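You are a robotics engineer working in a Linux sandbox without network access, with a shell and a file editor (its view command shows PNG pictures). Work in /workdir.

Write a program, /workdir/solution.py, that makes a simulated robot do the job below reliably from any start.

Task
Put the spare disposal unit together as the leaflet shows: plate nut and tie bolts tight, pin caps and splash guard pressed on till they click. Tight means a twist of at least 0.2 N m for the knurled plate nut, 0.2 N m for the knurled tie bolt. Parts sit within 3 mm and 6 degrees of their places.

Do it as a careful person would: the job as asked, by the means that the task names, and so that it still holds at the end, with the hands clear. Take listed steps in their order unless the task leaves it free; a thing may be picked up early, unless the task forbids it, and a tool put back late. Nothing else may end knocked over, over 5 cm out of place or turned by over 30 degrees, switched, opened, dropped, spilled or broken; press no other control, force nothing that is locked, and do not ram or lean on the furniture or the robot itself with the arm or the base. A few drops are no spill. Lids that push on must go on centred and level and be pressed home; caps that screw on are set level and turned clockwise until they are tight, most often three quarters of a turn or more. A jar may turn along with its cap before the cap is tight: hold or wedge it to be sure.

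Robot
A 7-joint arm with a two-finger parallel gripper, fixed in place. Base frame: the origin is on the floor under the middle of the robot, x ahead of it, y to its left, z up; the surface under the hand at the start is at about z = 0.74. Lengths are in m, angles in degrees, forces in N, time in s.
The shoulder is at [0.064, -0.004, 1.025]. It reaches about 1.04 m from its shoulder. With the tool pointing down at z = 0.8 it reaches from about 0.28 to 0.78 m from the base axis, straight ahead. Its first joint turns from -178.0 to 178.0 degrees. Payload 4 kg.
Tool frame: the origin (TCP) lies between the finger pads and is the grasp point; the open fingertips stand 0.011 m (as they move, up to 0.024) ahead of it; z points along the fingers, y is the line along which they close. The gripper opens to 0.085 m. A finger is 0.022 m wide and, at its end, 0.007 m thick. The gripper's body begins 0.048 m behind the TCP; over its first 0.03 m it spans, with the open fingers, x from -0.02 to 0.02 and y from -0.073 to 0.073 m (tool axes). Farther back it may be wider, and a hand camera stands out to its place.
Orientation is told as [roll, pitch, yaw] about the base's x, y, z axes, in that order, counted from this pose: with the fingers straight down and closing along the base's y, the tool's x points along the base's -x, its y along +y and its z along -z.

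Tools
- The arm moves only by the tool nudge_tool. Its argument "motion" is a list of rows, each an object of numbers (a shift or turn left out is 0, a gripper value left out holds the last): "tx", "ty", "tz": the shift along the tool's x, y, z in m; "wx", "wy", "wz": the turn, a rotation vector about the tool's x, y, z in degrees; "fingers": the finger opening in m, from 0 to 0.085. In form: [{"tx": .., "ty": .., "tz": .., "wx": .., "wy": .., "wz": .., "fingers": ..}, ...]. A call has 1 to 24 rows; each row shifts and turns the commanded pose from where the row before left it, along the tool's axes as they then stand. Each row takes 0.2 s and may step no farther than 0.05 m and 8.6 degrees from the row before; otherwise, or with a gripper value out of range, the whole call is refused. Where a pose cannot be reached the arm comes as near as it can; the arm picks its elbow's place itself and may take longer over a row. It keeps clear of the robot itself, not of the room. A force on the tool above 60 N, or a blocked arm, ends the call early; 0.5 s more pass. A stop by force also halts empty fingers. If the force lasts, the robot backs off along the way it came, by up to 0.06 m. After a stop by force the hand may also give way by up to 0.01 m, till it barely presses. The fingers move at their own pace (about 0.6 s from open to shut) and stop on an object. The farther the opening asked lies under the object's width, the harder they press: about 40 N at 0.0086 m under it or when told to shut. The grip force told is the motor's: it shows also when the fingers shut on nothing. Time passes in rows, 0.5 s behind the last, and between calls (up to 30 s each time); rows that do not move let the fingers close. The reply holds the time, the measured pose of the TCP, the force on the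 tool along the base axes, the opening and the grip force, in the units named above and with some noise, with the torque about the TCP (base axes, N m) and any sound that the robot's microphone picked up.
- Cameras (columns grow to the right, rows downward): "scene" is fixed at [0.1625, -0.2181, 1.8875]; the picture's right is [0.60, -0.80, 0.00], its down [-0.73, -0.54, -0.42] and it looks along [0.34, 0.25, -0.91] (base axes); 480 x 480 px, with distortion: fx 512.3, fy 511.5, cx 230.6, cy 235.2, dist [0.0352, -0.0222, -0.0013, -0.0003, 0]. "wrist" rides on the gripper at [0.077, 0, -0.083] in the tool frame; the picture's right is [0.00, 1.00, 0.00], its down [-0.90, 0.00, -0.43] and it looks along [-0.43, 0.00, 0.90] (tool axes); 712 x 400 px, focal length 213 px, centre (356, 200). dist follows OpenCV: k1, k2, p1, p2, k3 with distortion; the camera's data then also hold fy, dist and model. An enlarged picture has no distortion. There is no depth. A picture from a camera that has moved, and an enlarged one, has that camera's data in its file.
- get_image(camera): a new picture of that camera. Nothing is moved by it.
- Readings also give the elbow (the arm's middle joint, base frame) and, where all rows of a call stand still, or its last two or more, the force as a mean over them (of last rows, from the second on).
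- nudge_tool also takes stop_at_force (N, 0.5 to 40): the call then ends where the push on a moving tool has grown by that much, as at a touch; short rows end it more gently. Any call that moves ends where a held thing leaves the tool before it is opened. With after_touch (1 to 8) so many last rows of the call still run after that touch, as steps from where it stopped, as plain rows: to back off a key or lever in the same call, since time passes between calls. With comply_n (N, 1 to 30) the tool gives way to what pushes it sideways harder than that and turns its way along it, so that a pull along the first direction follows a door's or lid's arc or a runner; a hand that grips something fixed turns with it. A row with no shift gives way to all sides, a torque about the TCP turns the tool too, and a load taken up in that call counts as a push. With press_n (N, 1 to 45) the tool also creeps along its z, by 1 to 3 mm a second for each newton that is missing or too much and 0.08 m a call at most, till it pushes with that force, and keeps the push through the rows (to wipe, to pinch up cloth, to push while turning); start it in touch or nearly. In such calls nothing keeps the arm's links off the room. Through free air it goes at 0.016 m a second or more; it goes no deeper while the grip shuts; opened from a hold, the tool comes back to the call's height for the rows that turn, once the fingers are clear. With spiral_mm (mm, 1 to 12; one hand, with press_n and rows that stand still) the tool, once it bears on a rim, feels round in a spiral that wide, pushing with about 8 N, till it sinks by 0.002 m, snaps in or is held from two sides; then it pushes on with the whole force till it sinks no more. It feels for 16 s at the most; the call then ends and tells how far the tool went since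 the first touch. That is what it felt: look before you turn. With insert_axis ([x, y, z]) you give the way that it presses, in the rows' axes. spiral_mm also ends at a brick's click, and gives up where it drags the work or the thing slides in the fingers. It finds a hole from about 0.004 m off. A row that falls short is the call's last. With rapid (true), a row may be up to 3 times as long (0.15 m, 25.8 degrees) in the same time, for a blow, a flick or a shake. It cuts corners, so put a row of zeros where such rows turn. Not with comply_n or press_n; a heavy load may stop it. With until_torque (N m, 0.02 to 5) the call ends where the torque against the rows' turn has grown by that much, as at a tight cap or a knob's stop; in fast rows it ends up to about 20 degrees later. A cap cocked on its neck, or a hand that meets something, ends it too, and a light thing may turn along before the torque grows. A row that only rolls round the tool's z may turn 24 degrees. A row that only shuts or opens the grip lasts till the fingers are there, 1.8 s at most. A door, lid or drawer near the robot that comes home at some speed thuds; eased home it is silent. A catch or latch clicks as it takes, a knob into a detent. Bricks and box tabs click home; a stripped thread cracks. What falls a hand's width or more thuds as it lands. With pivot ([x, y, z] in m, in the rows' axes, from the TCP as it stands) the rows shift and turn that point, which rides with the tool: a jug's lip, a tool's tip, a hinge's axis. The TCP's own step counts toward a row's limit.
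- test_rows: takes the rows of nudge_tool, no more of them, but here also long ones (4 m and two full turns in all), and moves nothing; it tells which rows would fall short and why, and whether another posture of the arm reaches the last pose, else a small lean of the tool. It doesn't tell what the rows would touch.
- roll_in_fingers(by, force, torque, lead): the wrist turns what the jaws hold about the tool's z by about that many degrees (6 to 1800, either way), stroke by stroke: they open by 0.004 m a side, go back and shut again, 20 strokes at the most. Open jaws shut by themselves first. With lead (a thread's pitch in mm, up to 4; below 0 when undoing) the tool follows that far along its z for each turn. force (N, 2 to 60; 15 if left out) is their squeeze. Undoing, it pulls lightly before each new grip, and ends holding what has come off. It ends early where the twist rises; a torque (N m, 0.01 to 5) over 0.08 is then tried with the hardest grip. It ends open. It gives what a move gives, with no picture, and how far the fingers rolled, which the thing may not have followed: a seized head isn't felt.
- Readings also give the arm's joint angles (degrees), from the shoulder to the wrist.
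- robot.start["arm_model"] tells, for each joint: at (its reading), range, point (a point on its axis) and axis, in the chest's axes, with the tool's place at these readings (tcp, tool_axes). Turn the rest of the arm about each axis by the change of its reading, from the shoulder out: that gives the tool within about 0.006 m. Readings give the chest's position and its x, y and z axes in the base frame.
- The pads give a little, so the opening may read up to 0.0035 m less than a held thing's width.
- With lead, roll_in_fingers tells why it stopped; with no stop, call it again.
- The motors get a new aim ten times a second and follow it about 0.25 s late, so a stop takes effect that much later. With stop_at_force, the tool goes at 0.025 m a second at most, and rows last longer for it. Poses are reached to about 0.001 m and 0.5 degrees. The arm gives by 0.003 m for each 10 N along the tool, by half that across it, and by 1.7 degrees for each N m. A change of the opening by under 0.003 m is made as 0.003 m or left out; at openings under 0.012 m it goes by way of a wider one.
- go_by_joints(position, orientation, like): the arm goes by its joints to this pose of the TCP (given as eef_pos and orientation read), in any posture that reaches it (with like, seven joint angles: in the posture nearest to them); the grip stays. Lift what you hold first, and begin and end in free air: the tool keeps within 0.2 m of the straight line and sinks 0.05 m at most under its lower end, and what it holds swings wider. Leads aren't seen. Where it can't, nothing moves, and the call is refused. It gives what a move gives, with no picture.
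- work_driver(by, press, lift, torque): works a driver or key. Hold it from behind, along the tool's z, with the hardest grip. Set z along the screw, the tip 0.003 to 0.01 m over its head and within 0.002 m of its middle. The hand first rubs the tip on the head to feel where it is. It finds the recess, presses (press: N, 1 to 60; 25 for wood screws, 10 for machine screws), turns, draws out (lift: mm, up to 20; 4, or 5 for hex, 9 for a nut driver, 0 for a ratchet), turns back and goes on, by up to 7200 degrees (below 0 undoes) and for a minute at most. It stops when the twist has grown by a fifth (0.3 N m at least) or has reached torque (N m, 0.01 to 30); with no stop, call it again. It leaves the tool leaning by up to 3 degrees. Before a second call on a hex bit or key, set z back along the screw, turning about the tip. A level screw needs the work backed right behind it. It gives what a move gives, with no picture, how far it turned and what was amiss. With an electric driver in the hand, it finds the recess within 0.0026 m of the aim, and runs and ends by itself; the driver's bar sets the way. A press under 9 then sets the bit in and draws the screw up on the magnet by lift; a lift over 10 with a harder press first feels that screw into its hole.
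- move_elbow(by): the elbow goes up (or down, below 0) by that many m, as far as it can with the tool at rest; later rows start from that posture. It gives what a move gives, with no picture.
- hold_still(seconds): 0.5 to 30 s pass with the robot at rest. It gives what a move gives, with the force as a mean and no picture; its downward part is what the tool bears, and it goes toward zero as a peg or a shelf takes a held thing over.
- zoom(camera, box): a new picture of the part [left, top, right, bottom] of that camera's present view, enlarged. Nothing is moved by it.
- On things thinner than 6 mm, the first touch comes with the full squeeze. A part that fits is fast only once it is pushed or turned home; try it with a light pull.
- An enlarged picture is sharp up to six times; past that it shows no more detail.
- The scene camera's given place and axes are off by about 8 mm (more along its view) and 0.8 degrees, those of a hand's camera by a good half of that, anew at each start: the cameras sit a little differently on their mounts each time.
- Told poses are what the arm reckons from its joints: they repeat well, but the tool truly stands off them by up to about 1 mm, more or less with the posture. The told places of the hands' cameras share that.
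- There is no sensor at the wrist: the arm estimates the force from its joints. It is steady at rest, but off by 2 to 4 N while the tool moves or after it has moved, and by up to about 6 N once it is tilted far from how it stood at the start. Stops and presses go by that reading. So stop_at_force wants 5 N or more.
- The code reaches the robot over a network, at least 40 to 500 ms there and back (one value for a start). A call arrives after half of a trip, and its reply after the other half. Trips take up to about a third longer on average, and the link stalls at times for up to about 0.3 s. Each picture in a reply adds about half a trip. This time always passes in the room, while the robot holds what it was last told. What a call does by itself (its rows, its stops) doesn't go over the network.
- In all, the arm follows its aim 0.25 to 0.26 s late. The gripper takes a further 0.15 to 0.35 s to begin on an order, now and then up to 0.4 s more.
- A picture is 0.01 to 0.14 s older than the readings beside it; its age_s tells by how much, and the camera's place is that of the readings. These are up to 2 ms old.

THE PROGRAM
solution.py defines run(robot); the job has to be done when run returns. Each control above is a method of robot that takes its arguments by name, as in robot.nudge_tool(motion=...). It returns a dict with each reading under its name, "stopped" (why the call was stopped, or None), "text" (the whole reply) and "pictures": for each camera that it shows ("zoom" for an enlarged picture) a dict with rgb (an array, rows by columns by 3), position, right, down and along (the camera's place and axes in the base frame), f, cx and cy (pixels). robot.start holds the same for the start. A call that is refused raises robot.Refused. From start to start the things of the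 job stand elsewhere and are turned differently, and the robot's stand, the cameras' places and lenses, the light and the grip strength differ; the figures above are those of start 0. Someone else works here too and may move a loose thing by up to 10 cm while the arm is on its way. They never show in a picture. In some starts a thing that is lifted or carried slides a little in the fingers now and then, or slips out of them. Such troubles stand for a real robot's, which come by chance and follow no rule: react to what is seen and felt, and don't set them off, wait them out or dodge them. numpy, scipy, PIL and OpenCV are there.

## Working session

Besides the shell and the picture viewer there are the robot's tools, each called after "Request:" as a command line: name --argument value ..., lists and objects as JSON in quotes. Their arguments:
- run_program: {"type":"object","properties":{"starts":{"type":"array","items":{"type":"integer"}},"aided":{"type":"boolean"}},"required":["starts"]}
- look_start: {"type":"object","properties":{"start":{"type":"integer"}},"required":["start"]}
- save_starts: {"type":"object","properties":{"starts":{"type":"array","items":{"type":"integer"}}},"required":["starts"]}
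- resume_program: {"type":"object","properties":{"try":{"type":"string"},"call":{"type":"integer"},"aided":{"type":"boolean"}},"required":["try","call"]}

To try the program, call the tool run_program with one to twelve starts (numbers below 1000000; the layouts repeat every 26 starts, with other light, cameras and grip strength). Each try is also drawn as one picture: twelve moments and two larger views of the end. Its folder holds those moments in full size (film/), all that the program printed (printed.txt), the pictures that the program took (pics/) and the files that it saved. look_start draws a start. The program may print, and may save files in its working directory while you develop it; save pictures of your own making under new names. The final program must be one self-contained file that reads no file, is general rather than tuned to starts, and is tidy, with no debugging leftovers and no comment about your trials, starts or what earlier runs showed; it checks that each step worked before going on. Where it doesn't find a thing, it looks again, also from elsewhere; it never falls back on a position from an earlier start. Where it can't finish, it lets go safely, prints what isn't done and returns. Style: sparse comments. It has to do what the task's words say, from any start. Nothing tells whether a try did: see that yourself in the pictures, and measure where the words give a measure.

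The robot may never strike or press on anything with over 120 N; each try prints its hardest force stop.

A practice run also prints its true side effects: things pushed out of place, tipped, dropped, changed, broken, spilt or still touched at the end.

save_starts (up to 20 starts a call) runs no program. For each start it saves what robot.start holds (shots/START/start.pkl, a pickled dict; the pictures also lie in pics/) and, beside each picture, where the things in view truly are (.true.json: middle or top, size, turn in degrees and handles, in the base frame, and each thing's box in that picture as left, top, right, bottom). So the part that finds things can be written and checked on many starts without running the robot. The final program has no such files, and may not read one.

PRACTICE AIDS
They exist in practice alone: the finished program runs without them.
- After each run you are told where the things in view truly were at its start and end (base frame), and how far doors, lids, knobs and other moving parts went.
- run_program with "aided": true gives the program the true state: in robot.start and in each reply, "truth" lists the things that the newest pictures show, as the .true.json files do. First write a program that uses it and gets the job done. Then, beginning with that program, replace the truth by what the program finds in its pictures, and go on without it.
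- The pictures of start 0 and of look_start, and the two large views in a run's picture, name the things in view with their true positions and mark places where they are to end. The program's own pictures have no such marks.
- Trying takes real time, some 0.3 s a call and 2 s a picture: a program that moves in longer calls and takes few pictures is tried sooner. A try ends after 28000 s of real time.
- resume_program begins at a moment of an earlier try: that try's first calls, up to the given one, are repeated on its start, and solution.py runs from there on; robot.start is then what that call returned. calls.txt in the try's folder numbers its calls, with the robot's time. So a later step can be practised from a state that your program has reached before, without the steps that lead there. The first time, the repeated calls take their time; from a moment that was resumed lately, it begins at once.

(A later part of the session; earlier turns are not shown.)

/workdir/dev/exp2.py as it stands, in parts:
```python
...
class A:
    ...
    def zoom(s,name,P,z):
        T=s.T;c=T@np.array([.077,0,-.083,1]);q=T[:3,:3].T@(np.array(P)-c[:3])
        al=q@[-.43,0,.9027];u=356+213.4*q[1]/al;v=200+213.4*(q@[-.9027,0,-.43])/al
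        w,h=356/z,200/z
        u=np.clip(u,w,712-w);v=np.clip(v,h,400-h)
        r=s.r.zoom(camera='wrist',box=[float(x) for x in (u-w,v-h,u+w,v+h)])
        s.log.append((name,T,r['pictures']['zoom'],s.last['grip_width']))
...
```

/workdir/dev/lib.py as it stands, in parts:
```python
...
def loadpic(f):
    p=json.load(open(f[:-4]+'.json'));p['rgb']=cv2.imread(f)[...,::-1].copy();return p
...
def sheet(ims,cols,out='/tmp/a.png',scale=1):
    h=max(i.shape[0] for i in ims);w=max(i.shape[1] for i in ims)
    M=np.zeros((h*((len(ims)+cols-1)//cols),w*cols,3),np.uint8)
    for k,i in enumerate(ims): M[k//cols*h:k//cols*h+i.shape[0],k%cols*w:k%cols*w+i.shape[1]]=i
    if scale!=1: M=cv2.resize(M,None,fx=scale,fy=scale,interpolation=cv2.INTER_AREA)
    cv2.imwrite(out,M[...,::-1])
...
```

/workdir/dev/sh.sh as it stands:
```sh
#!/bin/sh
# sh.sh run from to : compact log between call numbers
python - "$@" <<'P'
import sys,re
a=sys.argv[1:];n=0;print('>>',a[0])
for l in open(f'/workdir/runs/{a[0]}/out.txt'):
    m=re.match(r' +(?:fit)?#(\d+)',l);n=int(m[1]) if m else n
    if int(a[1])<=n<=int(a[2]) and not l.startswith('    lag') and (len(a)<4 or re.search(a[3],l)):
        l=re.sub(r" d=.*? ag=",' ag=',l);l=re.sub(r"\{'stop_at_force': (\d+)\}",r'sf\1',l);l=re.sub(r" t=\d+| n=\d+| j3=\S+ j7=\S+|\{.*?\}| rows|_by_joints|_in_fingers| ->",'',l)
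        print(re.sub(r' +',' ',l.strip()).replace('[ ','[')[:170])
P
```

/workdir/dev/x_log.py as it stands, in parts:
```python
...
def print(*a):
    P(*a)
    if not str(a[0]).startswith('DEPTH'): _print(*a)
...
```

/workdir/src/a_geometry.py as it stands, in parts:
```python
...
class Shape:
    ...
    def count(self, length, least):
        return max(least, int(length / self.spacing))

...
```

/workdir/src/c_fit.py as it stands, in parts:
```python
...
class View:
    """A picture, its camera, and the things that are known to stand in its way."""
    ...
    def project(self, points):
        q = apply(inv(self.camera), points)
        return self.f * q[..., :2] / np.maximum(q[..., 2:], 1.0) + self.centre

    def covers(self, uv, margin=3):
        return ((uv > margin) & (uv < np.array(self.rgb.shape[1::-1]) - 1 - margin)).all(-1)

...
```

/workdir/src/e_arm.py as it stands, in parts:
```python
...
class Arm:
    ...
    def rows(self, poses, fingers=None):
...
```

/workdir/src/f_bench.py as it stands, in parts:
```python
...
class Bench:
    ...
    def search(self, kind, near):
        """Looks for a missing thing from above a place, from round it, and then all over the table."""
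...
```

View /tmp/a.png

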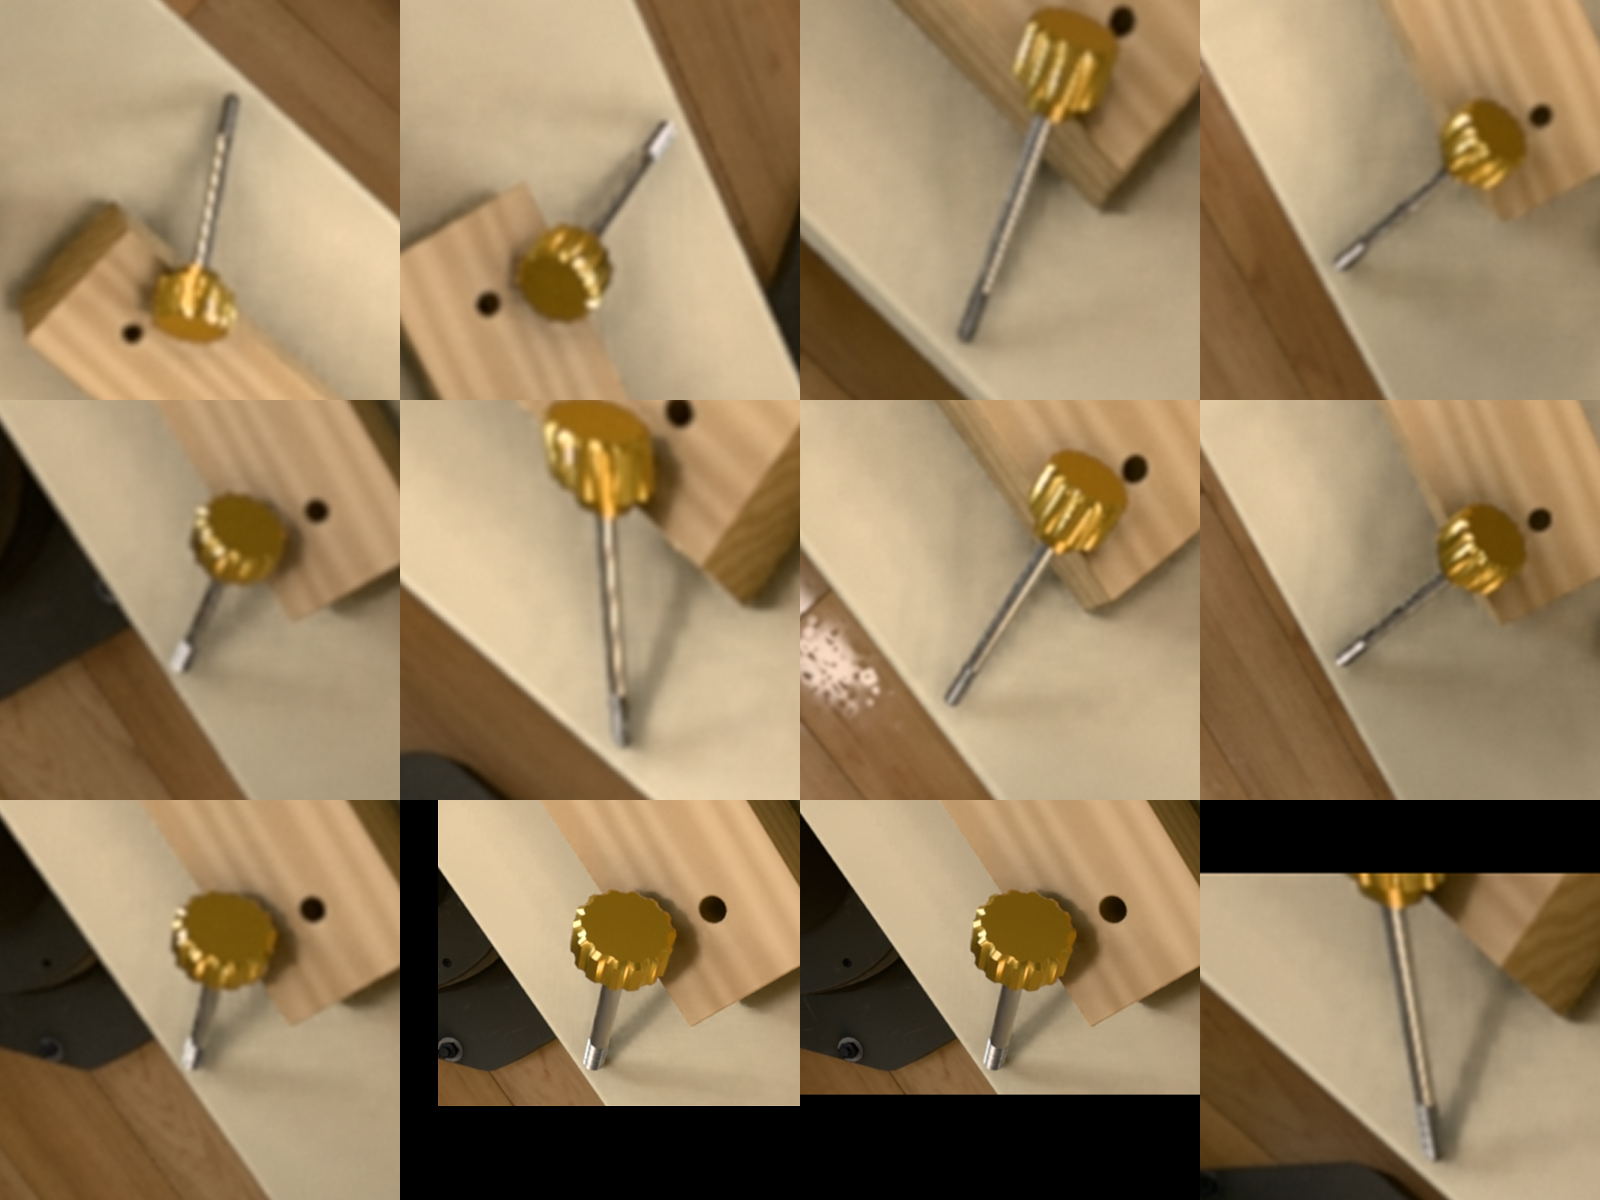

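```bash
cd /workdir/dev; ./sh.sh 023_start92 76 390 'fit|==|TROUBLE in (pick|confirm|carry|draw|insert|install)|plan|f=' | grep -v 'sure' | cut -c1-140 | head -120
```

```text
>> 023_start92
fit#76 inspect plate [406.23 405.46 833.51] tilt 0.5 yaw 135.3 ag=0.89
== install nut (call 76, real 404)
plan nut [166.35 355.25 740. ] tilt 0.0 yaw -0.0 pick lean 0 q=[73. 35. 0. 121. 0. 24. 77.] place lean 0 q=[50. 38. 0. 81. -0. 60. 71.] 0.2s
#77 2 f=36.0 [406.3 406.3 925.2] F[1.6, 1.0, 0.8] w=36.4/0
fit#80 confirm nut [164.03 355.25 740.14] tilt 0.0 yaw -0.0 ag=0.62
#83 1 f=17.0 [164.5 355.1 772. ] F[2.0, 0.2, 1.3] w=26.0/28
== recover (call 84, real 413)
#85 1 f=22.8 [164.1 355.2 817.2] F[0.6, -0.3, -0.5] w=22.9/0
== install nut (call 86, real 415)
== search nut (call 86, real 415)
#87 2 f=85.0 [164.1 355.7 865.1] F[-0.2, 1.1, -0.5] w=85.3/0
fit#97 confirm nut [107.14 321.69 760. ] tilt 180.0 yaw -180.0 ag=0.32
fit#105 confirm nut [659.38 383.31 739.99] tilt 0.0 yaw -0.0 ag=0.30
fit#109 confirm nut [522.93 478.29 739.96] tilt 0.0 yaw 0.0 ag=0.45
fit#113 confirm nut [325.39 576.35 764.81] tilt 90.0 yaw 66.0 ag=0.48
fit#114 confirm nut [387.92 480.53 752. ] tilt 0.0 yaw -0.0 ag=0.18
fit#121 confirm nut [492.91 181.32 792.81] tilt 90.0 yaw 24.0 ag=0.26
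fit#122 confirm nut [506.57 161.95 740. ] tilt 0.0 yaw 0.0 ag=0.22
fit#127 confirm nut [24.99 258.02 739.96] tilt 0.0 yaw -0.0 ag=0.36
fit#131 confirm nut [44. 294.08 739.99] tilt 0.0 yaw 0.0 ag=0.38
fit#135 confirm nut [137.4 262.98 752.84] tilt 90.0 yaw 0.0 ag=0.54
fit#145 confirm nut [546.62 172.48 777.7 ] tilt 160.5 yaw 178.9 ag=0.70
== regrasp nut (call 145, real 509)
plan nut [546.62 172.48 777.7 ] tilt 160.5 yaw 178.9 pick lean 21 q=[22. 59. 0. 63. 4. 78. 6.] place lean 30 q=[10. 48. 0. 101. -66. 25. 110
#146 2 f=36.0 [473. 53.9 975.3] F[1.4, 0.7, 0.1] w=36.4/0
fit#150 confirm nut [558.14 175.34 768.05] tilt 90.0 yaw -130.5 ag=0.19
TROUBLE in install it is not where it was
== recover (call 150, real 520)
#151 1 f=44.4 [551.5 175.6 829.6] F[2.4, 0.3, -1.2] w=44.5/0
== install nut (call 152, real 523)
== search nut (call 152, real 523)
#153 2 f=85.0 [551.9 175.7 869.6] F[1.6, 0.4, -1.6] w=85.3/0
fit#157 confirm nut [557.4 176.71 768.97] tilt 180.0 yaw -180.0 ag=0.55
fit#158 confirm nut [556.85 177.07 776. ] tilt 180.0 yaw 180.0 ag=0.58
fit#159 confirm nut [557.64 100.31 748.98] tilt 0.0 yaw 0.0 ag=0.44
fit#163 confirm nut [565.02 175.94 768.98] tilt 166.0 yaw -179.9 ag=0.64
fit#164 confirm nut [563.49 99.73 768.98] tilt 180.0 yaw 180.0 ag=0.54
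fit#165 confirm nut [568.46 175.1 777.5 ] tilt 162.8 yaw -179.6 ag=0.59
== regrasp nut (call 165, real 554)
plan nut [565.02 175.94 768.98] tilt 166.0 yaw -179.9 pick lean 17 q=[27. 44. 0. 101. 28. 28. -66.] place lean 41 q=[8. 75. 0. 40. -30. 94. 
#166 2 f=36.0 [678.1 108.7 975. ] F[1.0, -0.2, 0.0] w=36.4/0
fit#170 confirm nut [560.66 179.06 768.97] tilt 166.0 yaw -179.9 ag=0.35
#173 1 f=17.0 [557.1 180.4 775.9] F[-0.1, 0.9, 2.3] w=26.8/25
== set_down (call 174, real 576)
#180 1 f=34.0 [590.5 231.6 769.8] F[1.9, 0.0, -1.8] w=34.1/0
== regrasp nut (call 181, real 589)
plan nut None 0.5s
== draw_out nut (call 181, real 590)
#182 4 f=29.0 [590.5 231.6 864.7] F[2.2, -1.1, -1.7] w=28.9/0
fit#186 confirm nut [579.68 248.44 759.96] tilt 180.0 yaw 150.0 ag=0.40
#190 1 f=8.0 [583.8 250.5 777.5] F[1.1, -0.6, 17.7] w=19.5/28
== set_down (call 191, real 607)
#196 1 f=27.5 [583.2 266.2 779.2] F[1.2, 0.2, -0.7] w=28.3/0
TROUBLE in draw_out it had to be moved first
TROUBLE in install it had to be moved first
== recover (call 197, real 617)
#198 1 f=36.3 [583.5 266.1 814.3] F[1.5, 0.3, 0.0] w=36.4/0
== install nut (call 199, real 619)
== search nut (call 199, real 619)
#200 2 f=85.0 [583.9 266.3 865.5] F[2.5, -0.5, -1.0] w=85.3/0
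fit#204 confirm nut [581.08 264.77 759.99] tilt 180.0 yaw -180.0 ag=0.60
fit#205 confirm nut [663.09 320.08 792.85] tilt 90.0 yaw 90.0 ag=0.31
fit#206 confirm nut [519.3 135.92 780.02] tilt 0.0 yaw -0.0 ag=0.31
== regrasp nut (call 206, real 632)
plan nut [581.08 264.77 759.99] tilt 180.0 yaw -180.0 pick lean 20 q=[38. 56. 0. 74. 24. 55. 67.] place lean 50 q=[4. 72. 0. 56. -44. 82. 13
#207 2 f=36.0 [552.3 318.3 975.2] F[1.8, -0.2, 0.2] w=36.4/0
fit#210 confirm nut [581.2 265.3 740.05] tilt 0.0 yaw -0.0 ag=0.33
TROUBLE in install it is not where it was
== recover (call 210, real 644)
#211 1 f=44.4 [579.5 267.8 813.3] F[2.1, -0.6, 1.0] w=44.5/0
== install nut (call 212, real 646)
== search nut (call 212, real 646)
#213 2 f=85.0 [579.2 267.7 864.9] F[0.0, -0.3, 0.1] w=85.3/0
fit#217 confirm nut [580.36 265.15 759.98] tilt 180.0 yaw 180.0 ag=0.60
fit#218 confirm nut [558.84 97.42 743.33] tilt 21.6 yaw -0.6 ag=0.60
fit#219 confirm nut [468.01 191.52 779.97] tilt 0.0 yaw -0.0 ag=0.21
== regrasp nut (call 219, real 657)
plan nut [580.36 265.15 759.98] tilt 180.0 yaw 180.0 pick lean 20 q=[25. 70. 0. 40. -3. 90. -9.] place lean 51 q=[5. 76. 0. 46. -42. 90. 115
#220 2 f=36.0 [608.6 210.6 975. ] F[3.0, 0.4, -1.9] w=36.4/0
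fit#223 confirm nut [585.69 266.66 759.95] tilt 180.0 yaw -180.0 ag=0.31
TROUBLE in install it is not where it was
== recover (call 223, real 665)
#224 1 f=44.4 [583.7 265.9 813.2] F[1.4, 0.7, -0.1] w=44.5/0
== install nut (call 225, real 667)
== search nut (call 225, real 667)
#226 2 f=85.0 [583.6 265.9 865. ] F[2.8, 1.0, -1.6] w=85.3/0
fit#230 confirm nut [583.8 264.86 739.97] tilt 0.0 yaw -0.0 ag=0.51
fit#231 confirm nut [516.23 135.75 795.58] tilt 116.7 yaw -79.0 ag=0.67
fit#232 confirm nut [429.43 223.77 792.81] tilt 90.0 yaw 96.0 ag=0.30
fit#236 confirm nut [585.24 264.8 739.9 ] tilt 0.0 yaw 0.0 ag=0.45
fit#237 confirm nut [665.53 318.56 794.03] tilt 0.0 yaw 0.0 ag=0.30
fit#241 confirm nut [582.37 264.82 739.97] tilt 0.0 yaw 0.0 ag=0.50
fit#242 confirm nut [523.58 474.89 739.97] tilt 0.0 yaw -0.0 ag=0.51
fit#243 confirm nut [474.45 438.44 793.99] tilt 0.0 yaw 0.0 ag=0.21
fit#247 confirm nut [579.27 263.69 739.98] tilt 0.0 yaw -0.0 ag=0.54
fit#251 confirm nut [524.98 474.2 762.07] tilt 172.6 yaw -179.5 ag=0.66
== regrasp nut (call 251, real 716)
plan nut None 0.6s
== draw_out nut (call 251, real 717)
#252 2 f=36.5 [511.4 440.5 975.2] F[0.3, -0.1, 0.6] w=36.4/0
fit#255 confirm nut [514. 483.5 752.82] tilt 90.0 yaw 150.2 ag=0.37
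#258 1 f=15.5 [522.3 476.6 777.8] F[1.5, 0.9, 1.2] w=19.2/11
== set_down (call 259, real 736)
#264 1 f=27.2 [518.1 402.7 778.6] F[2.5, -0.4, -0.2] w=27.6/0
TROUBLE in draw_out it had to be moved first
TROUBLE in install it had to be moved first
== recover (call 265, real 750)
#266 1 f=35.6 [517.6 402.6 814. ] F[2.1, 0.2, 0.2] w=35.6/0
== install nut (call 267, real 752)
== search nut (call 267, real 752)
#268 3 f=85.0 [517.9 402.4 884.8] F[2.6, 0.0, -1.6] w=85.3/0
fit#272 confirm nut [581.92 265.86 739.99] tilt 0.0 yaw -0.0 ag=0.52
fit#273 confirm nut [512.54 406.1 760. ] tilt 180.0 yaw 180.0 ag=0.52
fit#274 confirm nut [459.63 440.88 838.01] tilt 0.0 yaw 0.0 ag=0.28
== regrasp nut (call 274, real 764)
plan nut [512.54 406.1 760. ] tilt 180.0 yaw 180.0 pick lean 20 q=[42. 77. 0. 25. 1. 98. 3.] place lean 51 q=[14. 59. 0. 94. -76. 53. 128.] 
#275 2 f=36.0 [556.7 356.9 975.4] F[2.2, 0.6, 0.3] w=36.4/0
fit#279 confirm nut [511.63 406.77 739.95] tilt 0.0 yaw 0.0 ag=0.38
TROUBLE in install it lies otherwise than it seemed
```

```bash
cd /workdir/dev; ./sh.sh 023_start92 82 97 | cut -c1-200; ./sh.sh 023_start92 133 137 | cut -c1-200; cat > /tmp/t.py <<'E'
from lib import *
ims=[]
for f in sorted(glob.glob('/workdir/runs/023_start92/pics/*zoom.png')):
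    n=int(f[-12:-9])
    if n<100 or n>200: continue
    v=View(loadpic(f));uv=v.project(np.array([140,290,750.]))
    if v.covers(uv,10):
        im=v.rgb.copy();cv2.putText(im,str(n),(5,20),0,.7,(255,255,0),2);ims.append(im)
sheet(ims[:9],3,scale=.75)
E
PYTHONPATH=.:$PYTHONPATH python /tmp/t.py
```

```text
>> 023_start92
#82 7 sf8 [164.5 355. 771.7] F[2.1, 0.1, 1.2] w=36.4/0
#83 1 f=17.0 [164.5 355.1 772. ] F[2.0, 0.2, 1.3] w=26.0/28
#84 4 [164.1 355.3 817.4] F[0.6, -0.4, -0.4] w=14.8/0 heard: thud| stopped in row 4: the held thing left the tool; the commanded pose is now the measured one STOP thud
TROUBLE in install a move fell short (stopped in row 4: the held thing left the tool; the commanded pose is now the measured one)
== recover (call 84, real 413)
#85 1 f=22.8 [164.1 355.2 817.2] F[0.6, -0.3, -0.5] w=22.9/0
#86 4 [164.2 355.3 857.4] F[1.0, 0.7, -0.4] w=22.9/0
== install nut (call 86, real 415)
== search nut (call 86, real 415)
#87 2 f=85.0 [164.1 355.7 865.1] F[-0.2, 1.1, -0.5] w=85.3/0
#88 go [222.8 338.6 975.4] F[1.3, -0.4, -2.1] w=85.3/0
#89 2 [222.6 338.5 975.1] F[1.3, -0.4, -2.1] w=85.3/0
#91 go [326.7 324. 974.9] F[0.8, 0.5, -0.2] w=85.3/0
#92 2 [326.5 324.1 974.9] F[0.7, 0.6, -0.3] w=85.3/0
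#94 go [168.7 444.4 975. ] F[1.3, 0.2, -0.8] w=85.3/0
#95 2 [169.4 443.9 974.8] F[1.3, 0.2, -0.6] w=85.3/0
fit#97 confirm nut [107.14 321.69 760. ] tilt 180.0 yaw -180.0 ag=0.32
sure 0.16
>> 023_start92
#133 2 [219.5 384.4 975.2] F[0.5, 0.7, -1.1] w=85.3/0
fit#135 confirm nut [137.4 262.98 752.84] tilt 90.0 yaw 0.0 ag=0.54
sure 0.39
#136 go [342.4 306.1 975.2] F[-0.1, 1.2, -1.4] w=85.3/0
#137 2 [342. 306.4 975. ] F[-0.3, 1.3, -1.3] w=85.3/0
```

View /tmp/a.png

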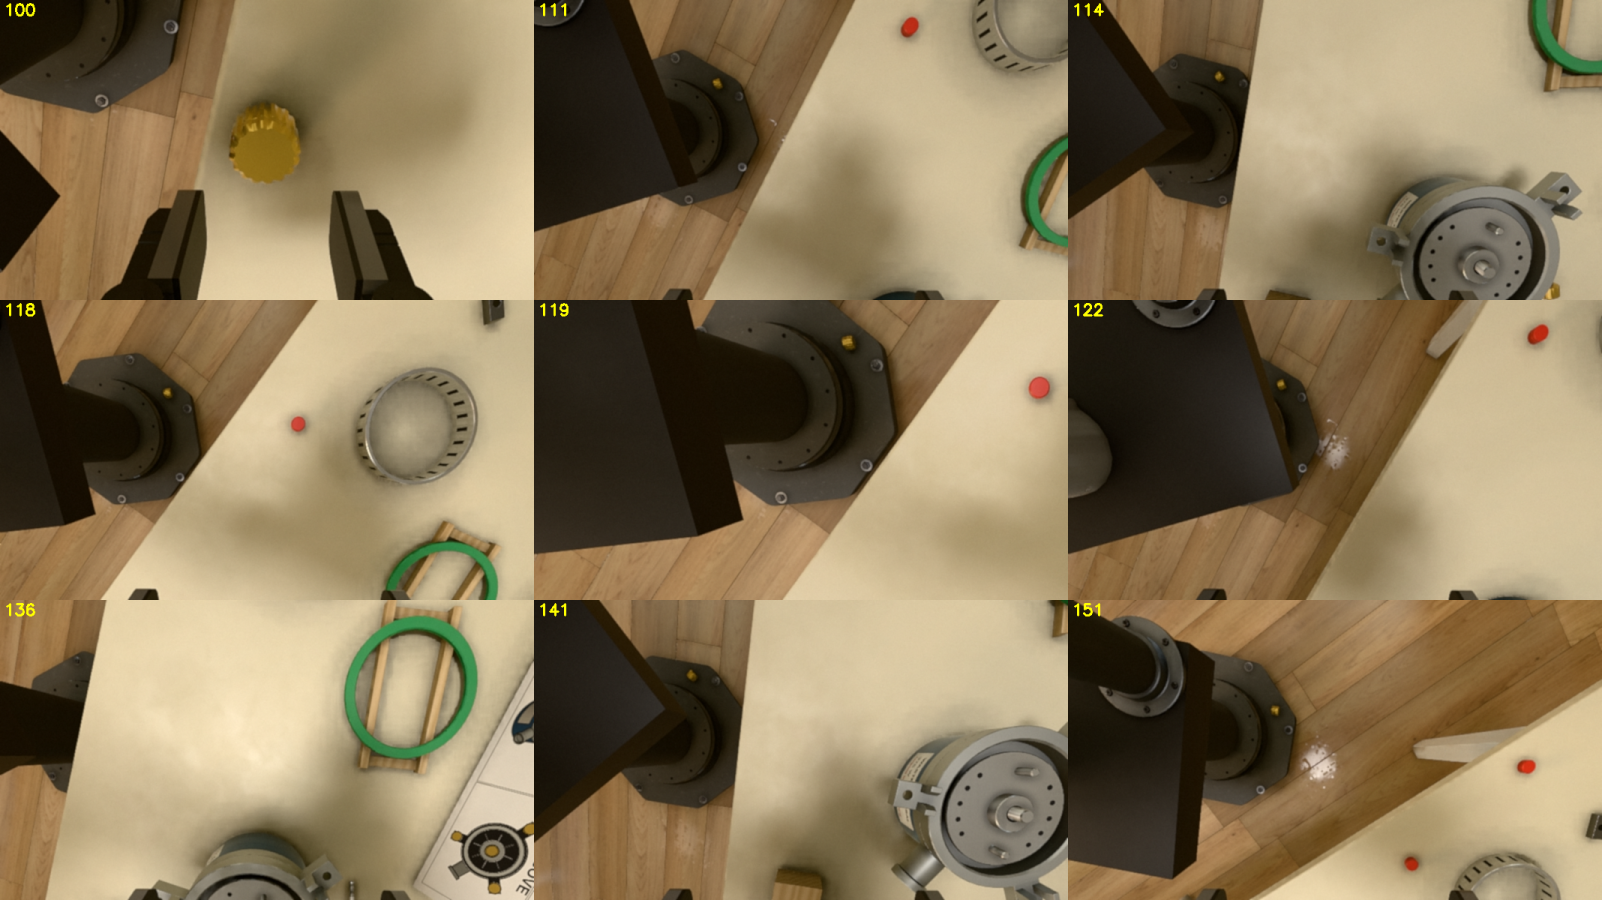

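```bash
cd /workdir/dev; ./sh.sh 023_start22 352 420 'roll|inspect|==|TROUBLE in ti' | cut -c1-210; ./sh.sh 023_start96 452 520 'roll|inspect|==|TROUBLE in ti' | cut -c1-210;  ./sh.sh 023_start79 60 72 | cut -c1-170; ./sh.sh 023_start96 58 70 'fit|plan' | cut -c1-170
```

```text
>> 023_start22
#356 roll [615. -68.9 939. ] F[0.7, -0.4, 0.0] w=37.6/0 fingers rolled: 900.0| strokes: 6
#357 roll [616.2 -68.8 937.6] F[0.3, 0.6, -0.2] w=37.6/0 fingers rolled: 900.0| strokes: 6
#358 roll [616.4 -69. 937.5] F[-0.4, 1.7, 1.7] w=37.6/0 fingers rolled: 500.0| strokes: 5| stopped: the twist at the wrist rose to the torque asked for STOP
fit#361 inspect bolt [615.01 -69.36 835.97] tilt 0.1 yaw -90.0 ag=0.64
== tighten bolt (call 361, real 1268)
#366 roll [615.6 69.5 940.3] F[0.9, 0.6, 0.3] w=37.6/0 fingers rolled: 900.0| strokes: 6
#367 roll [615.4 69.4 939.1] F[0.7, 1.8, -0.8] w=37.6/0 fingers rolled: 374.0| strokes: 8| stopped: the twist at the wrist rose to the torque asked for STOP
fit#370 inspect bolt [616.2 69.4 838.93] tilt 0.1 yaw -90.0 ag=0.70
TROUBLE in tighten it did not come tight
== recover (call 370, real 1479)
== tighten bolt (call 372, real 1481)
#377 roll [615.4 69.2 938.8] F[-0.9, 2.9, 1.0] w=37.6/0 fingers rolled: 17.0| strokes: 2| stopped: the twist at the wrist rose to the torque asked for STOP
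fit#380 inspect bolt [616.06 69.71 837.27] tilt 0.2 yaw -90.0 ag=0.59
== tighten bolt (call 380, real 1508)
#385 roll [495.5 0.1 939.3] F[0.1, 0.0, -1.0] w=37.6/0 fingers rolled: 940.0| strokes: 6
#386 roll [495.2 0.4 938.8] F[1.7, 0.9, 0.4] w=37.6/0 fingers rolled: 354.0| strokes: 6| stopped: the twist at the wrist rose to the torque asked for STOP
fit#389 inspect bolt [496.02 0.06 839.34] tilt 0.2 yaw -90.0 ag=0.63
TROUBLE in tighten it did not come tight
== recover (call 389, real 1703)
== tighten bolt (call 391, real 1704)
#396 roll [495.5 -0.2 939.4] F[-1.6, 1.8, 0.4] w=37.6/0 fingers rolled: 71.0| strokes: 3| stopped: the twist at the wrist rose to the torque asked for STOP
fit#399 inspect bolt [495.5 -0.26 838.97] tilt 0.1 yaw -90.0 ag=0.67
TROUBLE in tighten it did not come tight
== recover (call 399, real 1763)
== tighten bolt (call 401, real 1771)
#406 roll [496.3 0.4 938.9] F[0.7, 0.2, -0.7] w=36.7/0 fingers rolled: 23.0| strokes: 2| stopped: the twist at the wrist rose to the torque asked for STOP
fit#409 inspect bolt [495.65 0.48 837.93] tilt 0.2 yaw -90.0 ag=0.61
== tighten bolt (call 409, real 1838)
#414 roll [615.5 -69.2 936.2] F[0.0, 1.6, -1.5] w=37.6/0 fingers rolled: 2.0| strokes: 2| stopped: the twist at the wrist rose to the torque asked for STOP
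fit#417 inspect bolt [615.63 -69.28 836.34] tilt 0.2 yaw -90.0 ag=0.63
== tighten bolt (call 417, real 1881)
>> 023_start96
fit#455 inspect bolt [279.77 491.75 841.62] tilt 0.2 yaw 135.5 ag=0.85
fit#455 inspect bolt [273.08 498.62 845.26] tilt 10.0 yaw 135.5 ag=0.63
== tighten bolt (call 455, real 1181)
#461 roll [413.3 527.2 941.8] F[0.2, 0.2, -0.1] w=37.8/0 fingers rolled: 900.0| strokes: 6
#462 roll [413.2 527.7 939.7] F[-0.2, 0.2, 1.4] w=37.8/0 fingers rolled: 890.0| strokes: 6
#463 roll [413.2 527.4 939. ] F[-0.3, 0.3, 1.2] w=37.8/0 fingers rolled: 512.0| strokes: 5| stopped: the twist at the wrist rose to the torque asked for STOP
fit#466 inspect bolt [413.76 527.12 836.15] tilt 0.2 yaw -44.7 ag=0.61
== tighten bolt (call 466, real 1465)
#471 roll [315.4 625.7 939.5] F[0.4, 0.9, 1.5] w=37.8/0 fingers rolled: 870.0| strokes: 6
#472 roll [315.4 625.2 938.2] F[0.0, 0.8, 0.9] w=37.8/0 fingers rolled: 362.0| strokes: 8| stopped: the twist at the wrist rose to the torque asked for STOP
fit#475 inspect bolt [314.85 625.12 837.62] tilt 0.2 yaw -44.7 ag=0.51
== tighten bolt (call 475, real 1662)
#481 roll [279.6 491.4 940.9] F[2.2, 1.4, 1.1] w=37.8/0 fingers rolled: 910.0| strokes: 6
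#482 roll [279.4 491.2 940.1] F[0.0, 0.3, 1.8] w=37.8/0 fingers rolled: 372.0| strokes: 7| stopped: the twist at the wrist rose to the torque asked for STOP
fit#485 inspect bolt [280.09 491.4 838.64] tilt 0.0 yaw -44.7 ag=0.56
TROUBLE in tighten it did not come tight
== recover (call 485, real 1890)
== tighten bolt (call 487, real 1892)
#492 roll [279.6 491.5 938.9] F[0.2, 0.8, 0.3] w=37.8/0 fingers rolled: 38.0| strokes: 2| stopped: the twist at the wrist rose to the torque asked for STOP
fit#495 inspect bolt [279.31 491.61 838.04] tilt 0.2 yaw -44.7 ag=0.57
== tighten bolt (call 495, real 1935)
#500 roll [413.2 527.6 936.9] F[0.3, 0.3, 1.1] w=37.8/0 fingers rolled: 1.0| strokes: 2| stopped: the twist at the wrist rose to the torque asked for STOP
fit#503 inspect bolt [413.37 528.52 835.51] tilt 0.3 yaw -44.7 ag=0.67
== tighten bolt (call 503, real 1964)
#508 roll [315.2 625.3 938.1] F[0.3, -0.4, 1.6] w=37.8/0 fingers rolled: 171.0| strokes: 4| stopped: the twist at the wrist rose to the torque asked for STOP
fit#511 inspect bolt [314.9 625.26 836.77] tilt 0.3 yaw -44.7 ag=0.57
== install mount (call 511, real 2040)
>> 023_start79
#60 2 [524.2 0.3 890.6] F[1.2, 0.6, -0.9] w=28.8/13
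#61 6 sf8 [524.2 0.2 884.7] F[0.6, 0.1, 0.2] w=28.8/12 stopped in row 6 (force) STOP
#62 3 sf13 [524.5 0.2 883.9] F[-1.8, -0.1, 8.6] w=28.8/13
DEPTH seal [0.32 -0.2 33.12]
#63 3 [524.6 0.1 896.6] F[0.5, 0.6, -1.7] w=28.8/13
#64 1 sf8 [524.8 -0. 892.8] F[0.3, 0.9, -0.4] w=28.8/13
fit#65 check_grasp seal [523.86 0.25 867.24] tilt 0.8 yaw -44.9 ag=0.50
fit#65 check_grasp seal [524.65 -0.05 868.22] tilt 13.1 yaw -45.3 ag=0.88
fit#66 sight motor [524.9 -0.12 739.91] tilt 0.0 yaw -90.0 ag=0.87
#67 3 [521. 2.7 888.5] F[0.6, -1.6, 0.3] w=28.8/13
#68 6 sf8 [521.6 2. 881.8] F[-0.3, -0.9, 0.0] w=28.8/10 stopped in row 6 (force) STOP
#69 3 sf13 [521.8 1.9 881.3] F[-2.4, -1.5, 6.1] w=28.8/10
DEPTH seal [0.69 -0.71 32.03]
#70 3 [521.3 2. 895.1] F[0.5, -1.3, -0.8] w=28.8/9
TROUBLE in install the hand has no room there
== recover (call 70, real 366)
#71 2 [521.4 2.2 899.1] F[0.3, -0.9, -0.6] w=28.8/9
== set_down (call 71, real 368)
#72 2 [520.8 2. 925.2] F[0.4, -1.2, -0.9] w=28.8/10
>> 023_start96
fit#58 sight motor [336.11 547.95 740.04] tilt 0.0 yaw -44.7 ag=0.82
fit#64 check_grasp seal [336.13 549.34 867.97] tilt 2.1 yaw -29.2 ag=0.82
fit#64 check_grasp seal [336.11 549.33 867.97] tilt 2.3 yaw -29.2 ag=0.82
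fit#65 sight motor [335.97 548.13 739.89] tilt 0.0 yaw -44.7 ag=0.87
```

```bash
cd /workdir/dev; cat > t_roll.py <<'E'
import glob,re,sys
for pat in sys.argv[1:]:
  for d in sorted(glob.glob('/workdir/runs/'+pat)):
    s='';on=False
    for l in open(d+'/out.txt'):
        if l.startswith('== tighten bolt'): s+=' |';on=True
        elif l.startswith('== install'): on=False
        if on:
            m=re.search(r'rolled: ([\d.]+)\| strokes: (\d+)',l)
            if m: s+=f" {float(m[1]):.0f}/{m[2]}"+('' if 'STOP' not in l or 'asked for' in l else '!')
            m=re.search(r'inspect bolt \[ *\S+ +\S+ +([\d.]+)',l)
            if m and not s.endswith(')'): s+=f" ({float(m[1])-835.7:.1f})"
    if s: print(d[-11:].replace('start','').strip('/'),s)
E
python t_roll.py '021*' '023*'; grep -m3 'roll_in' ../runs/023_start22/out.txt | tail -1; sed -n '367,369p' ../runs/023_start22/calls.txt | cut -c1-600
```

```text
021_14  | 900/6 900/6 450/5 (-1.6) | 900/6 826/7 333/4 (1.1) | 930/6 720/5 450/5 (0.6) | 180/4 (0.1) | 231/5 (-0.3) | | | | | | |
021_15  | 910/6 900/6 425/7 (1.1) | 910/6 826/7 496/7 (-0.3) | 950/6 720/5 476/5 (1.1) | 214/4 (0.9) | 16/2 (0.0)
021_16  | 910/6 900/6 450/5 (0.6) | 910/6 671/8 381/4 (-0.2) | 930/6 720/5 393/6 (-0.0) | 191/5 (1.1) | 73/3 (0.9)
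021_17  | 910/6 900/6 450/5 (0.5) | 900/6 518/7 420/8 32/2 (1.7) | 940/6 720/5 392/6 (0.8) | 193/4 (-1.2) | 180/4 (1.0)
021_26  | 910/6 900/6 482/5 (0.1) | 900/6 423/7 840/6 193/4 (-0.0) | 940/6 720/5 543/8 (1.3) | 330/6 (0.2) | 213/4 (0.8)
021_28  | 890/6 720/5 692/6 (0.5) | 870/6 368/9! 674/6 28/2 (1.7) | 910/6 900/6 191/8 (1.1) | 1/2 (0.8) | 110/4! 42/2 (0.7)
021_29  | 890/6 720/5 688/6 (0.6) | 890/6 423/10 492/8 (0.3) | 930/6 720/5 373/5 (0.8) | 171/5 (0.1) | 106/3 (0.6)
021_32  | 900/6 720/5 630/6 (0.4) | 900/6 776/7 324/7 (1.4) | 940/6 720/5 392/6! 31/2 (-0.0) | 312/8 (-0.7) | 162/5 (-0.2)
021_34  | 910/6 890/6 476/6 (0.5) | 900/6 348/8 631/6 (1.1) | 940/6 720/5 337/6 (1.1) | 2/2 (1.0) | 71/3 (0.6)
021_35  | 900/6 900/6 482/5 (0.4) | 900/6 603/6 312/7 (1.7) | 920/6 900/6 245/6 (0.5) | 180/4 (-0.1) | 140/4 (-0.2)
021_64  | 900/6 720/5 666/6 (0.7) | 900/6 522/7 321/7 174/5 (1.2) | 940/6 720/5 407/6 (0.3) | 191/5 (0.9) | 192/4 (0.9)
021_71  | 920/6 720/5 604/6 (0.4) | 900/6 776/7 307/6 (0.4) | 930/6 720/5 419/6 (0.1) | 201/5 (-0.6) | 180/4 (0.3)
023_20  | 920/6 900/6 457/5 (0.2) | 910/6 647/7 267/5 (1.3) | 940/6 720/5 439/7 111/5 (0.6) | 381/5 (0.7) | 187/6 (1.1)
023_21  | 900/6 720/5 662/6 (0.0) | 900/6 720/5 378/6 (1.5) | 940/6 720/5 393/5 (-0.2) | 1/2 (-0.3) | 70/3 (1.0)
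023_22  | 900/6 900/6 500/5 (0.3) | 900/6 374/8 (3.2) | 17/2 (1.6) | 940/6 354/6 (3.6) | 71/3 (3.3) | 23/2 (2.2) | 2/2 (0.6) | 408/5 (1.3)
023_23  | 910/6 900/6 508/5 (0.6) | 920/6 350/8! 337/4 (0.2) | 940/6 720/5 203/7! 218/6 (0.2) | 190/4 (-0.2) | 353/5 (1.0)
023_24  | 910/6 900/6 450/5 (0.9) | 900/6 596/6 375/8 237/7 (1.1) | 940/6 720/5 476/5 (0.7) | 1/2 (1.0) | 11/2 (0.2)
023_79  | 930/6 900/6 443/5 (0.3) | 910/6 596/6 421/9 (-0.4) | 950/6 720/5 392/5! 130/4 (0.2) | 371/7 (-0.3) | 202/5 (0.0)
023_84  | 900/6 900/6 482/5 (-0.0) | 900/6 603/8 471/8 (1.4) | 940/6 720/5 424/6 (0.9) | 237/7 (0.6) | 47/2 (-0.5)
023_85  | 900/6 900/6 476/5 (0.8) | 900/6 399/6 680/5 181/4 (0.3) | 940/6 720/5 429/5 (0.8) | 475/7 276/7 (0.6) | 542/8 (1.1)
023_96  | 900/6 890/6 512/5 (0.4) | 870/6 362/8 (1.9) | 910/6 372/7 (2.9) | 38/2 (2.3) | 1/2 (-0.2) | 171/4 (1.1)
023_97  | 920/6 720/5 656/6 (0.9) | 900/6 422/7 359/9 117/4 (0.8) | 930/6 720/5 448/6 284/7 (-0.2) | 380/8 (0.9) | 143/4 (0.7)
   #105 t=367 roll_in_fingers {'by': 1800, 'torque': 0.35, 'lead': 1.5} -> [575.4   0.4 883.5] F[0.0, -0.4, -0.5] w=38.4/0 j3=37 j7=-121 fingers rolled: 328.0| strokes: 4| stopped: the twist at the wrist rose to the torque asked for STOP 
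367 1094.1 s roll_in_fingers
368 1095.0 s nudge_tool
369 1096.4 s nudge_tool
```

```bash
cd /workdir/dev; for r in 15 16 26 32 29; do echo ">> $r"; awk '/^== tighten bolt/{on=1} /^== install mount/{on=0} on&&/rolled/{match($0,/rolled: [0-9]+/);printf "%s ",substr($0,RSTART+8,RLENGTH-8)} on&&/^ truth/{print}' ../runs/021_start$r/out.txt | sed 's/\.0//g'; done; python - <<'E'
import pickle
F=pickle.load(open('/workdir/runs/021_start15/fits.pkl','rb'))
f=[f for f in F if f['kind']=='bolt'][-1]
for t in f['truth']:
    if 'bolt' in t['name'] or 'hopper' in t['name']: print({k:v for k,v in t.items() if k!='boxes'})
E
```

```text
>> 15
910 900 425  truth [([495, 50, 886], 166), ([615, 119, 886], 70), ([615, -19, 879], 61)]
910 826 496  truth [([495, 50, 886], 166), ([615, 119, 880], 70), ([615, -19, 880], 64)]
950 720 476  truth [([495, 50, 880], 163), ([615, 120, 880], 74), ([615, -19, 880], 64)]
214  truth [([495, 50, 880], 163), ([615, 120, 880], 74), ([615, -19, 880], 64)]
16  truth [([495, 50, 880], 163), ([615, 120, 880], 70), ([615, -19, 880], 64)]
>> 16
910 900 450  truth [([495, 51, 886], 140), ([615, 120, 886], -22), ([615, -19, 879], 77)]
910 671 381  truth [([495, 51, 886], 140), ([615, 120, 880], 74), ([615, -19, 880], 78)]
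930 720 393  truth [([495, 51, 880], -167), ([615, 120, 880], 86), ([615, -19, 880], 84)]
191  truth [([495, 51, 880], -167), ([615, 120, 880], 86), ([615, -19, 880], 84)]
73  truth [([495, 51, 880], -166), ([615, 120, 880], -1), ([615, -19, 880], 84)]
>> 26
910 900 482  truth [([565, 219, 886], 87), ([565, 81, 879], -110), ([445, 150, 886], 166)]
900 423 840 193  truth [([565, 219, 880], -139), ([565, 81, 880], -105), ([445, 151, 886], 166)]
940 720 543  truth [([565, 220, 880], -133), ([565, 81, 880], -104), ([445, 151, 880], -106)]
330  truth [([565, 219, 880], -133), ([564, 81, 880], -104), ([445, 151, 880], -105)]
213  truth [([565, 219, 880], 147), ([564, 81, 880], -103), ([445, 151, 880], -100)]
>> 32
900 720 630  truth [([615, 169, 886], 56), ([495, 100, 886], 170), ([615, 31, 879], -72)]
900 776 324  truth [([615, 170, 880], 148), ([495, 100, 886], 170), ([615, 31, 880], -65)]
940 720 392 31  truth [([615, 170, 880], 154), ([495, 100, 880], -169), ([615, 31, 880], -65)]
312  truth [([615, 170, 880], 154), ([495, 100, 880], -167), ([615, 31, 880], -65)]
162  truth [([615, 170, 880], 57), ([495, 100, 880], -167), ([615, 31, 880], -65)]
>> 29
890 720 688  truth [([665, 69, 886], -53), ([665, -69, 879], 170), ([545, 0, 886], 159)]
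890 423 492  truth [([665, 69, 880], 140), ([665, -69, 880], -163), ([545, 1, 886], 159)]
930 720 373  truth [([665, 70, 880], 143), ([665, -69, 880], -160), ([545, 0, 880], -69)]
171  truth [([665, 70, 880], 143), ([665, -69, 880], -160), ([545, 0, 880], -69)]
106  truth [([665, 70, 880], 38), ([665, -69, 880], -158), ([545, 0, 880], -64)]
{'name': 'black hopper', 'centre': [0.56, 0.05, 0.894], 'size': [0.169, 0.152, 0.086], 'yaw': -90.0, 'tilt': 0, 'foot_top_z': [0.851, 0.937]}
{'name': 'knurled tie bolt', 'centre': [0.495, 0.05, 0.88], 'size': [0.025, 0.025, 0.088], 'yaw': 163.0, 'tilt': 0, 'foot_top_z': [0.836, 0.924]}
{'name': 'knurled tie bolt', 'centre': [0.615, 0.12, 0.88], 'size': [0.025, 0.025, 0.088], 'yaw': 70.0, 'tilt': 0, 'foot_top_z': [0.836, 0.924]}
{'name': 'knurled tie bolt', 'centre': [0.615, -0.019, 0.88], 'size': [0.025, 0.025, 0.088], 'yaw': 64.0, 'tilt': 0, 'foot_top_z': [0.836, 0.924]}
```

```bash
cd /workdir/dev; cat > t_turn.py <<'E'
import glob,re,sys,numpy as np
for pat in sys.argv[1:]:
  for d in sorted(glob.glob('/workdir/runs/'+pat)):
    L=open(d+'/out.txt').read().split('\n');rows=[];last=None;on=False;nut=[];step=''
    for l in L:
        if l.startswith('== tighten') or l.startswith('== install'): step=l[3:15]
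        if l.startswith(' truth'):
            t=eval(l[6:])
            if 'nut' in step and t: nut.append(t[0][1])
            if step=='install bolt': last=t
            if step=='tighten bolt': rows.append(t)
    if len(rows)<5 or len(last)<3: continue
    out=[]
    for p,y in last:
        ys=[next((q[1] for q in r if np.hypot(q[0][0]-p[0],q[0][1]-p[1])<20),np.nan) for r in rows]
        zs=[next((q[0][2] for q in r if np.hypot(q[0][0]-p[0],q[0][1]-p[1])<20),np.nan) for r in rows]
        out.append([ (2160+(y-a+180)%360-180) if z<884 else 0 for a,z in zip(ys,zs)])
    out.sort(key=lambda o:o.count(0))
    print(d[-11:].replace('start','').strip('/'),'nut',(nut[0]-nut[-1])%360 if nut else None,*[[int(x) for x in o if x and x==x] for o in out])
E
python t_turn.py '018*' '020*' '021*'; grep -n "^== tighten bolt" ../runs/023_start21/out.txt ../runs/023_start22/out.txt| head -12; grep -il crack ../runs/*/out.txt ../runs/*/printed.txt
```

```text
018_0 nut 11.0 [2281, 2278, 2278, 2278, 2277] [2098, 2095, 2095, 2159] [2136, 2134, 2134]
018_12 nut 10.0 [2316, 2308, 2297, 2297, 2287] [2330, 2331, 2330, 2060] [2042, 2042, 2037]
018_18 nut 17.0 [2247, 2245, 2245, 2245, 2245] [2139, 2138, 2138, 2159] [2158, 2158, 2158]
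020_1 nut 12.0 [2304, 2286, 2274, 2273, 2273] [2105, 2083, 2083, 2132] [2109, 2108, 2107]
020_10 nut 12.0 [2255, 2253, 2252, 2253, 2253] [2154, 2153, 2153, 2159] [2165, 2165, 2165]
020_11 nut 11.0 [2248, 2247, 2247, 2246, 2246] [2135, 2132, 2132, 2159] [2163, 2163, 2163]
020_13 nut 13.0 [2266, 2263, 2263, 2263, 2263] [2088, 2083, 2083, 2152] [2117, 2117, 2116]
020_4 nut 11.0 [2261, 2259, 2258, 2258, 2258] [2147, 2147, 2147, 2160] [2159, 2159, 2159]
020_44 nut 19.0 [2309, 2308, 2287, 2287, 2284] [2243, 2250, 2250, 2136] [2107, 2105, 2093]
020_5 nut 12.0 [2314, 2300, 2296, 2296, 2293] [1992, 2337, 2334, 2119] [2028, 2021, 2019]
020_7 nut 12.0 [2300, 2297, 2281, 2281, 2280] [1996, 1992, 1982, 2109] [2079, 2075, 2071]
021_15 nut 13.0 [2264, 2261, 2261, 2261, 2261] [2160, 2156, 2156, 2160] [2163, 2163, 2163]
021_16 nut 15.0 [2279, 2278, 2272, 2272, 2272] [2064, 2052, 2052, 2139] [2107, 2107, 2106]
021_17 nut 11.0 [2291, 2286, 2280, 2280, 2280] [2043, 2029, 2026, 2127] [2093, 2074, 2072]
021_26 nut 10.0 [2300, 2295, 2294, 2294, 2293] [2027, 2021, 2021, 2101] [2072, 2071, 2066]
021_28 nut 17.0 [2320, 2304, 2287, 2287, 2286] [2262, 2255, 2255, 2094] [2040, 2040, 2039]
021_29 nut 12.0 [2332, 2305, 2302, 2302, 2300] [2327, 2324, 2324, 2069] [2028, 2028, 2023]
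021_32 nut 14.0 [2273, 2266, 2266, 2266, 2266] [2068, 2062, 2062, 2159] [2139, 2137, 2137]
021_34 nut 13.0 [2319, 2308, 2298, 2298, 2298] [1980, 1989, 1989, 2065] [2039, 2039, 2037]
021_35 nut 11.0 [2281, 2269, 2256, 2256, 2256] [2310, 2334, 2334, 2158] [2140, 2140, 2140]
021_64 nut 17.0 [2289, 2271, 2269, 2269, 2269] [2084, 2069, 2069, 2160] [2113, 2110, 2110]
021_71 nut 10.0 [2265, 2262, 2262, 2262, 2262] [2078, 2078, 2078, 2153] [2118, 2116, 2116]
../runs/023_start21/out.txt:519:== tighten bolt (call 354, real 1077)
../runs/023_start21/out.txt:531:== tighten bolt (call 364, real 1362)
../runs/023_start21/out.txt:543:== tighten bolt (call 374, real 1640)
../runs/023_start21/out.txt:555:== tighten bolt (call 384, real 1938)
../runs/023_start21/out.txt:566:== tighten bolt (call 393, real 1967)
../runs/023_start22/out.txt:508:== tighten bolt (call 350, real 972)
../runs/023_start22/out.txt:521:== tighten bolt (call 361, real 1268)
../runs/023_start22/out.txt:535:== tighten bolt (call 372, real 1481)
../runs/023_start22/out.txt:545:== tighten bolt (call 380, real 1508)
../runs/023_start22/out.txt:559:== tighten bolt (call 391, real 1704)
../runs/023_start22/out.txt:572:== tighten bolt (call 401, real 1771)
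../runs/023_start22/out.txt:582:== tighten bolt (call 409, real 1838)
```

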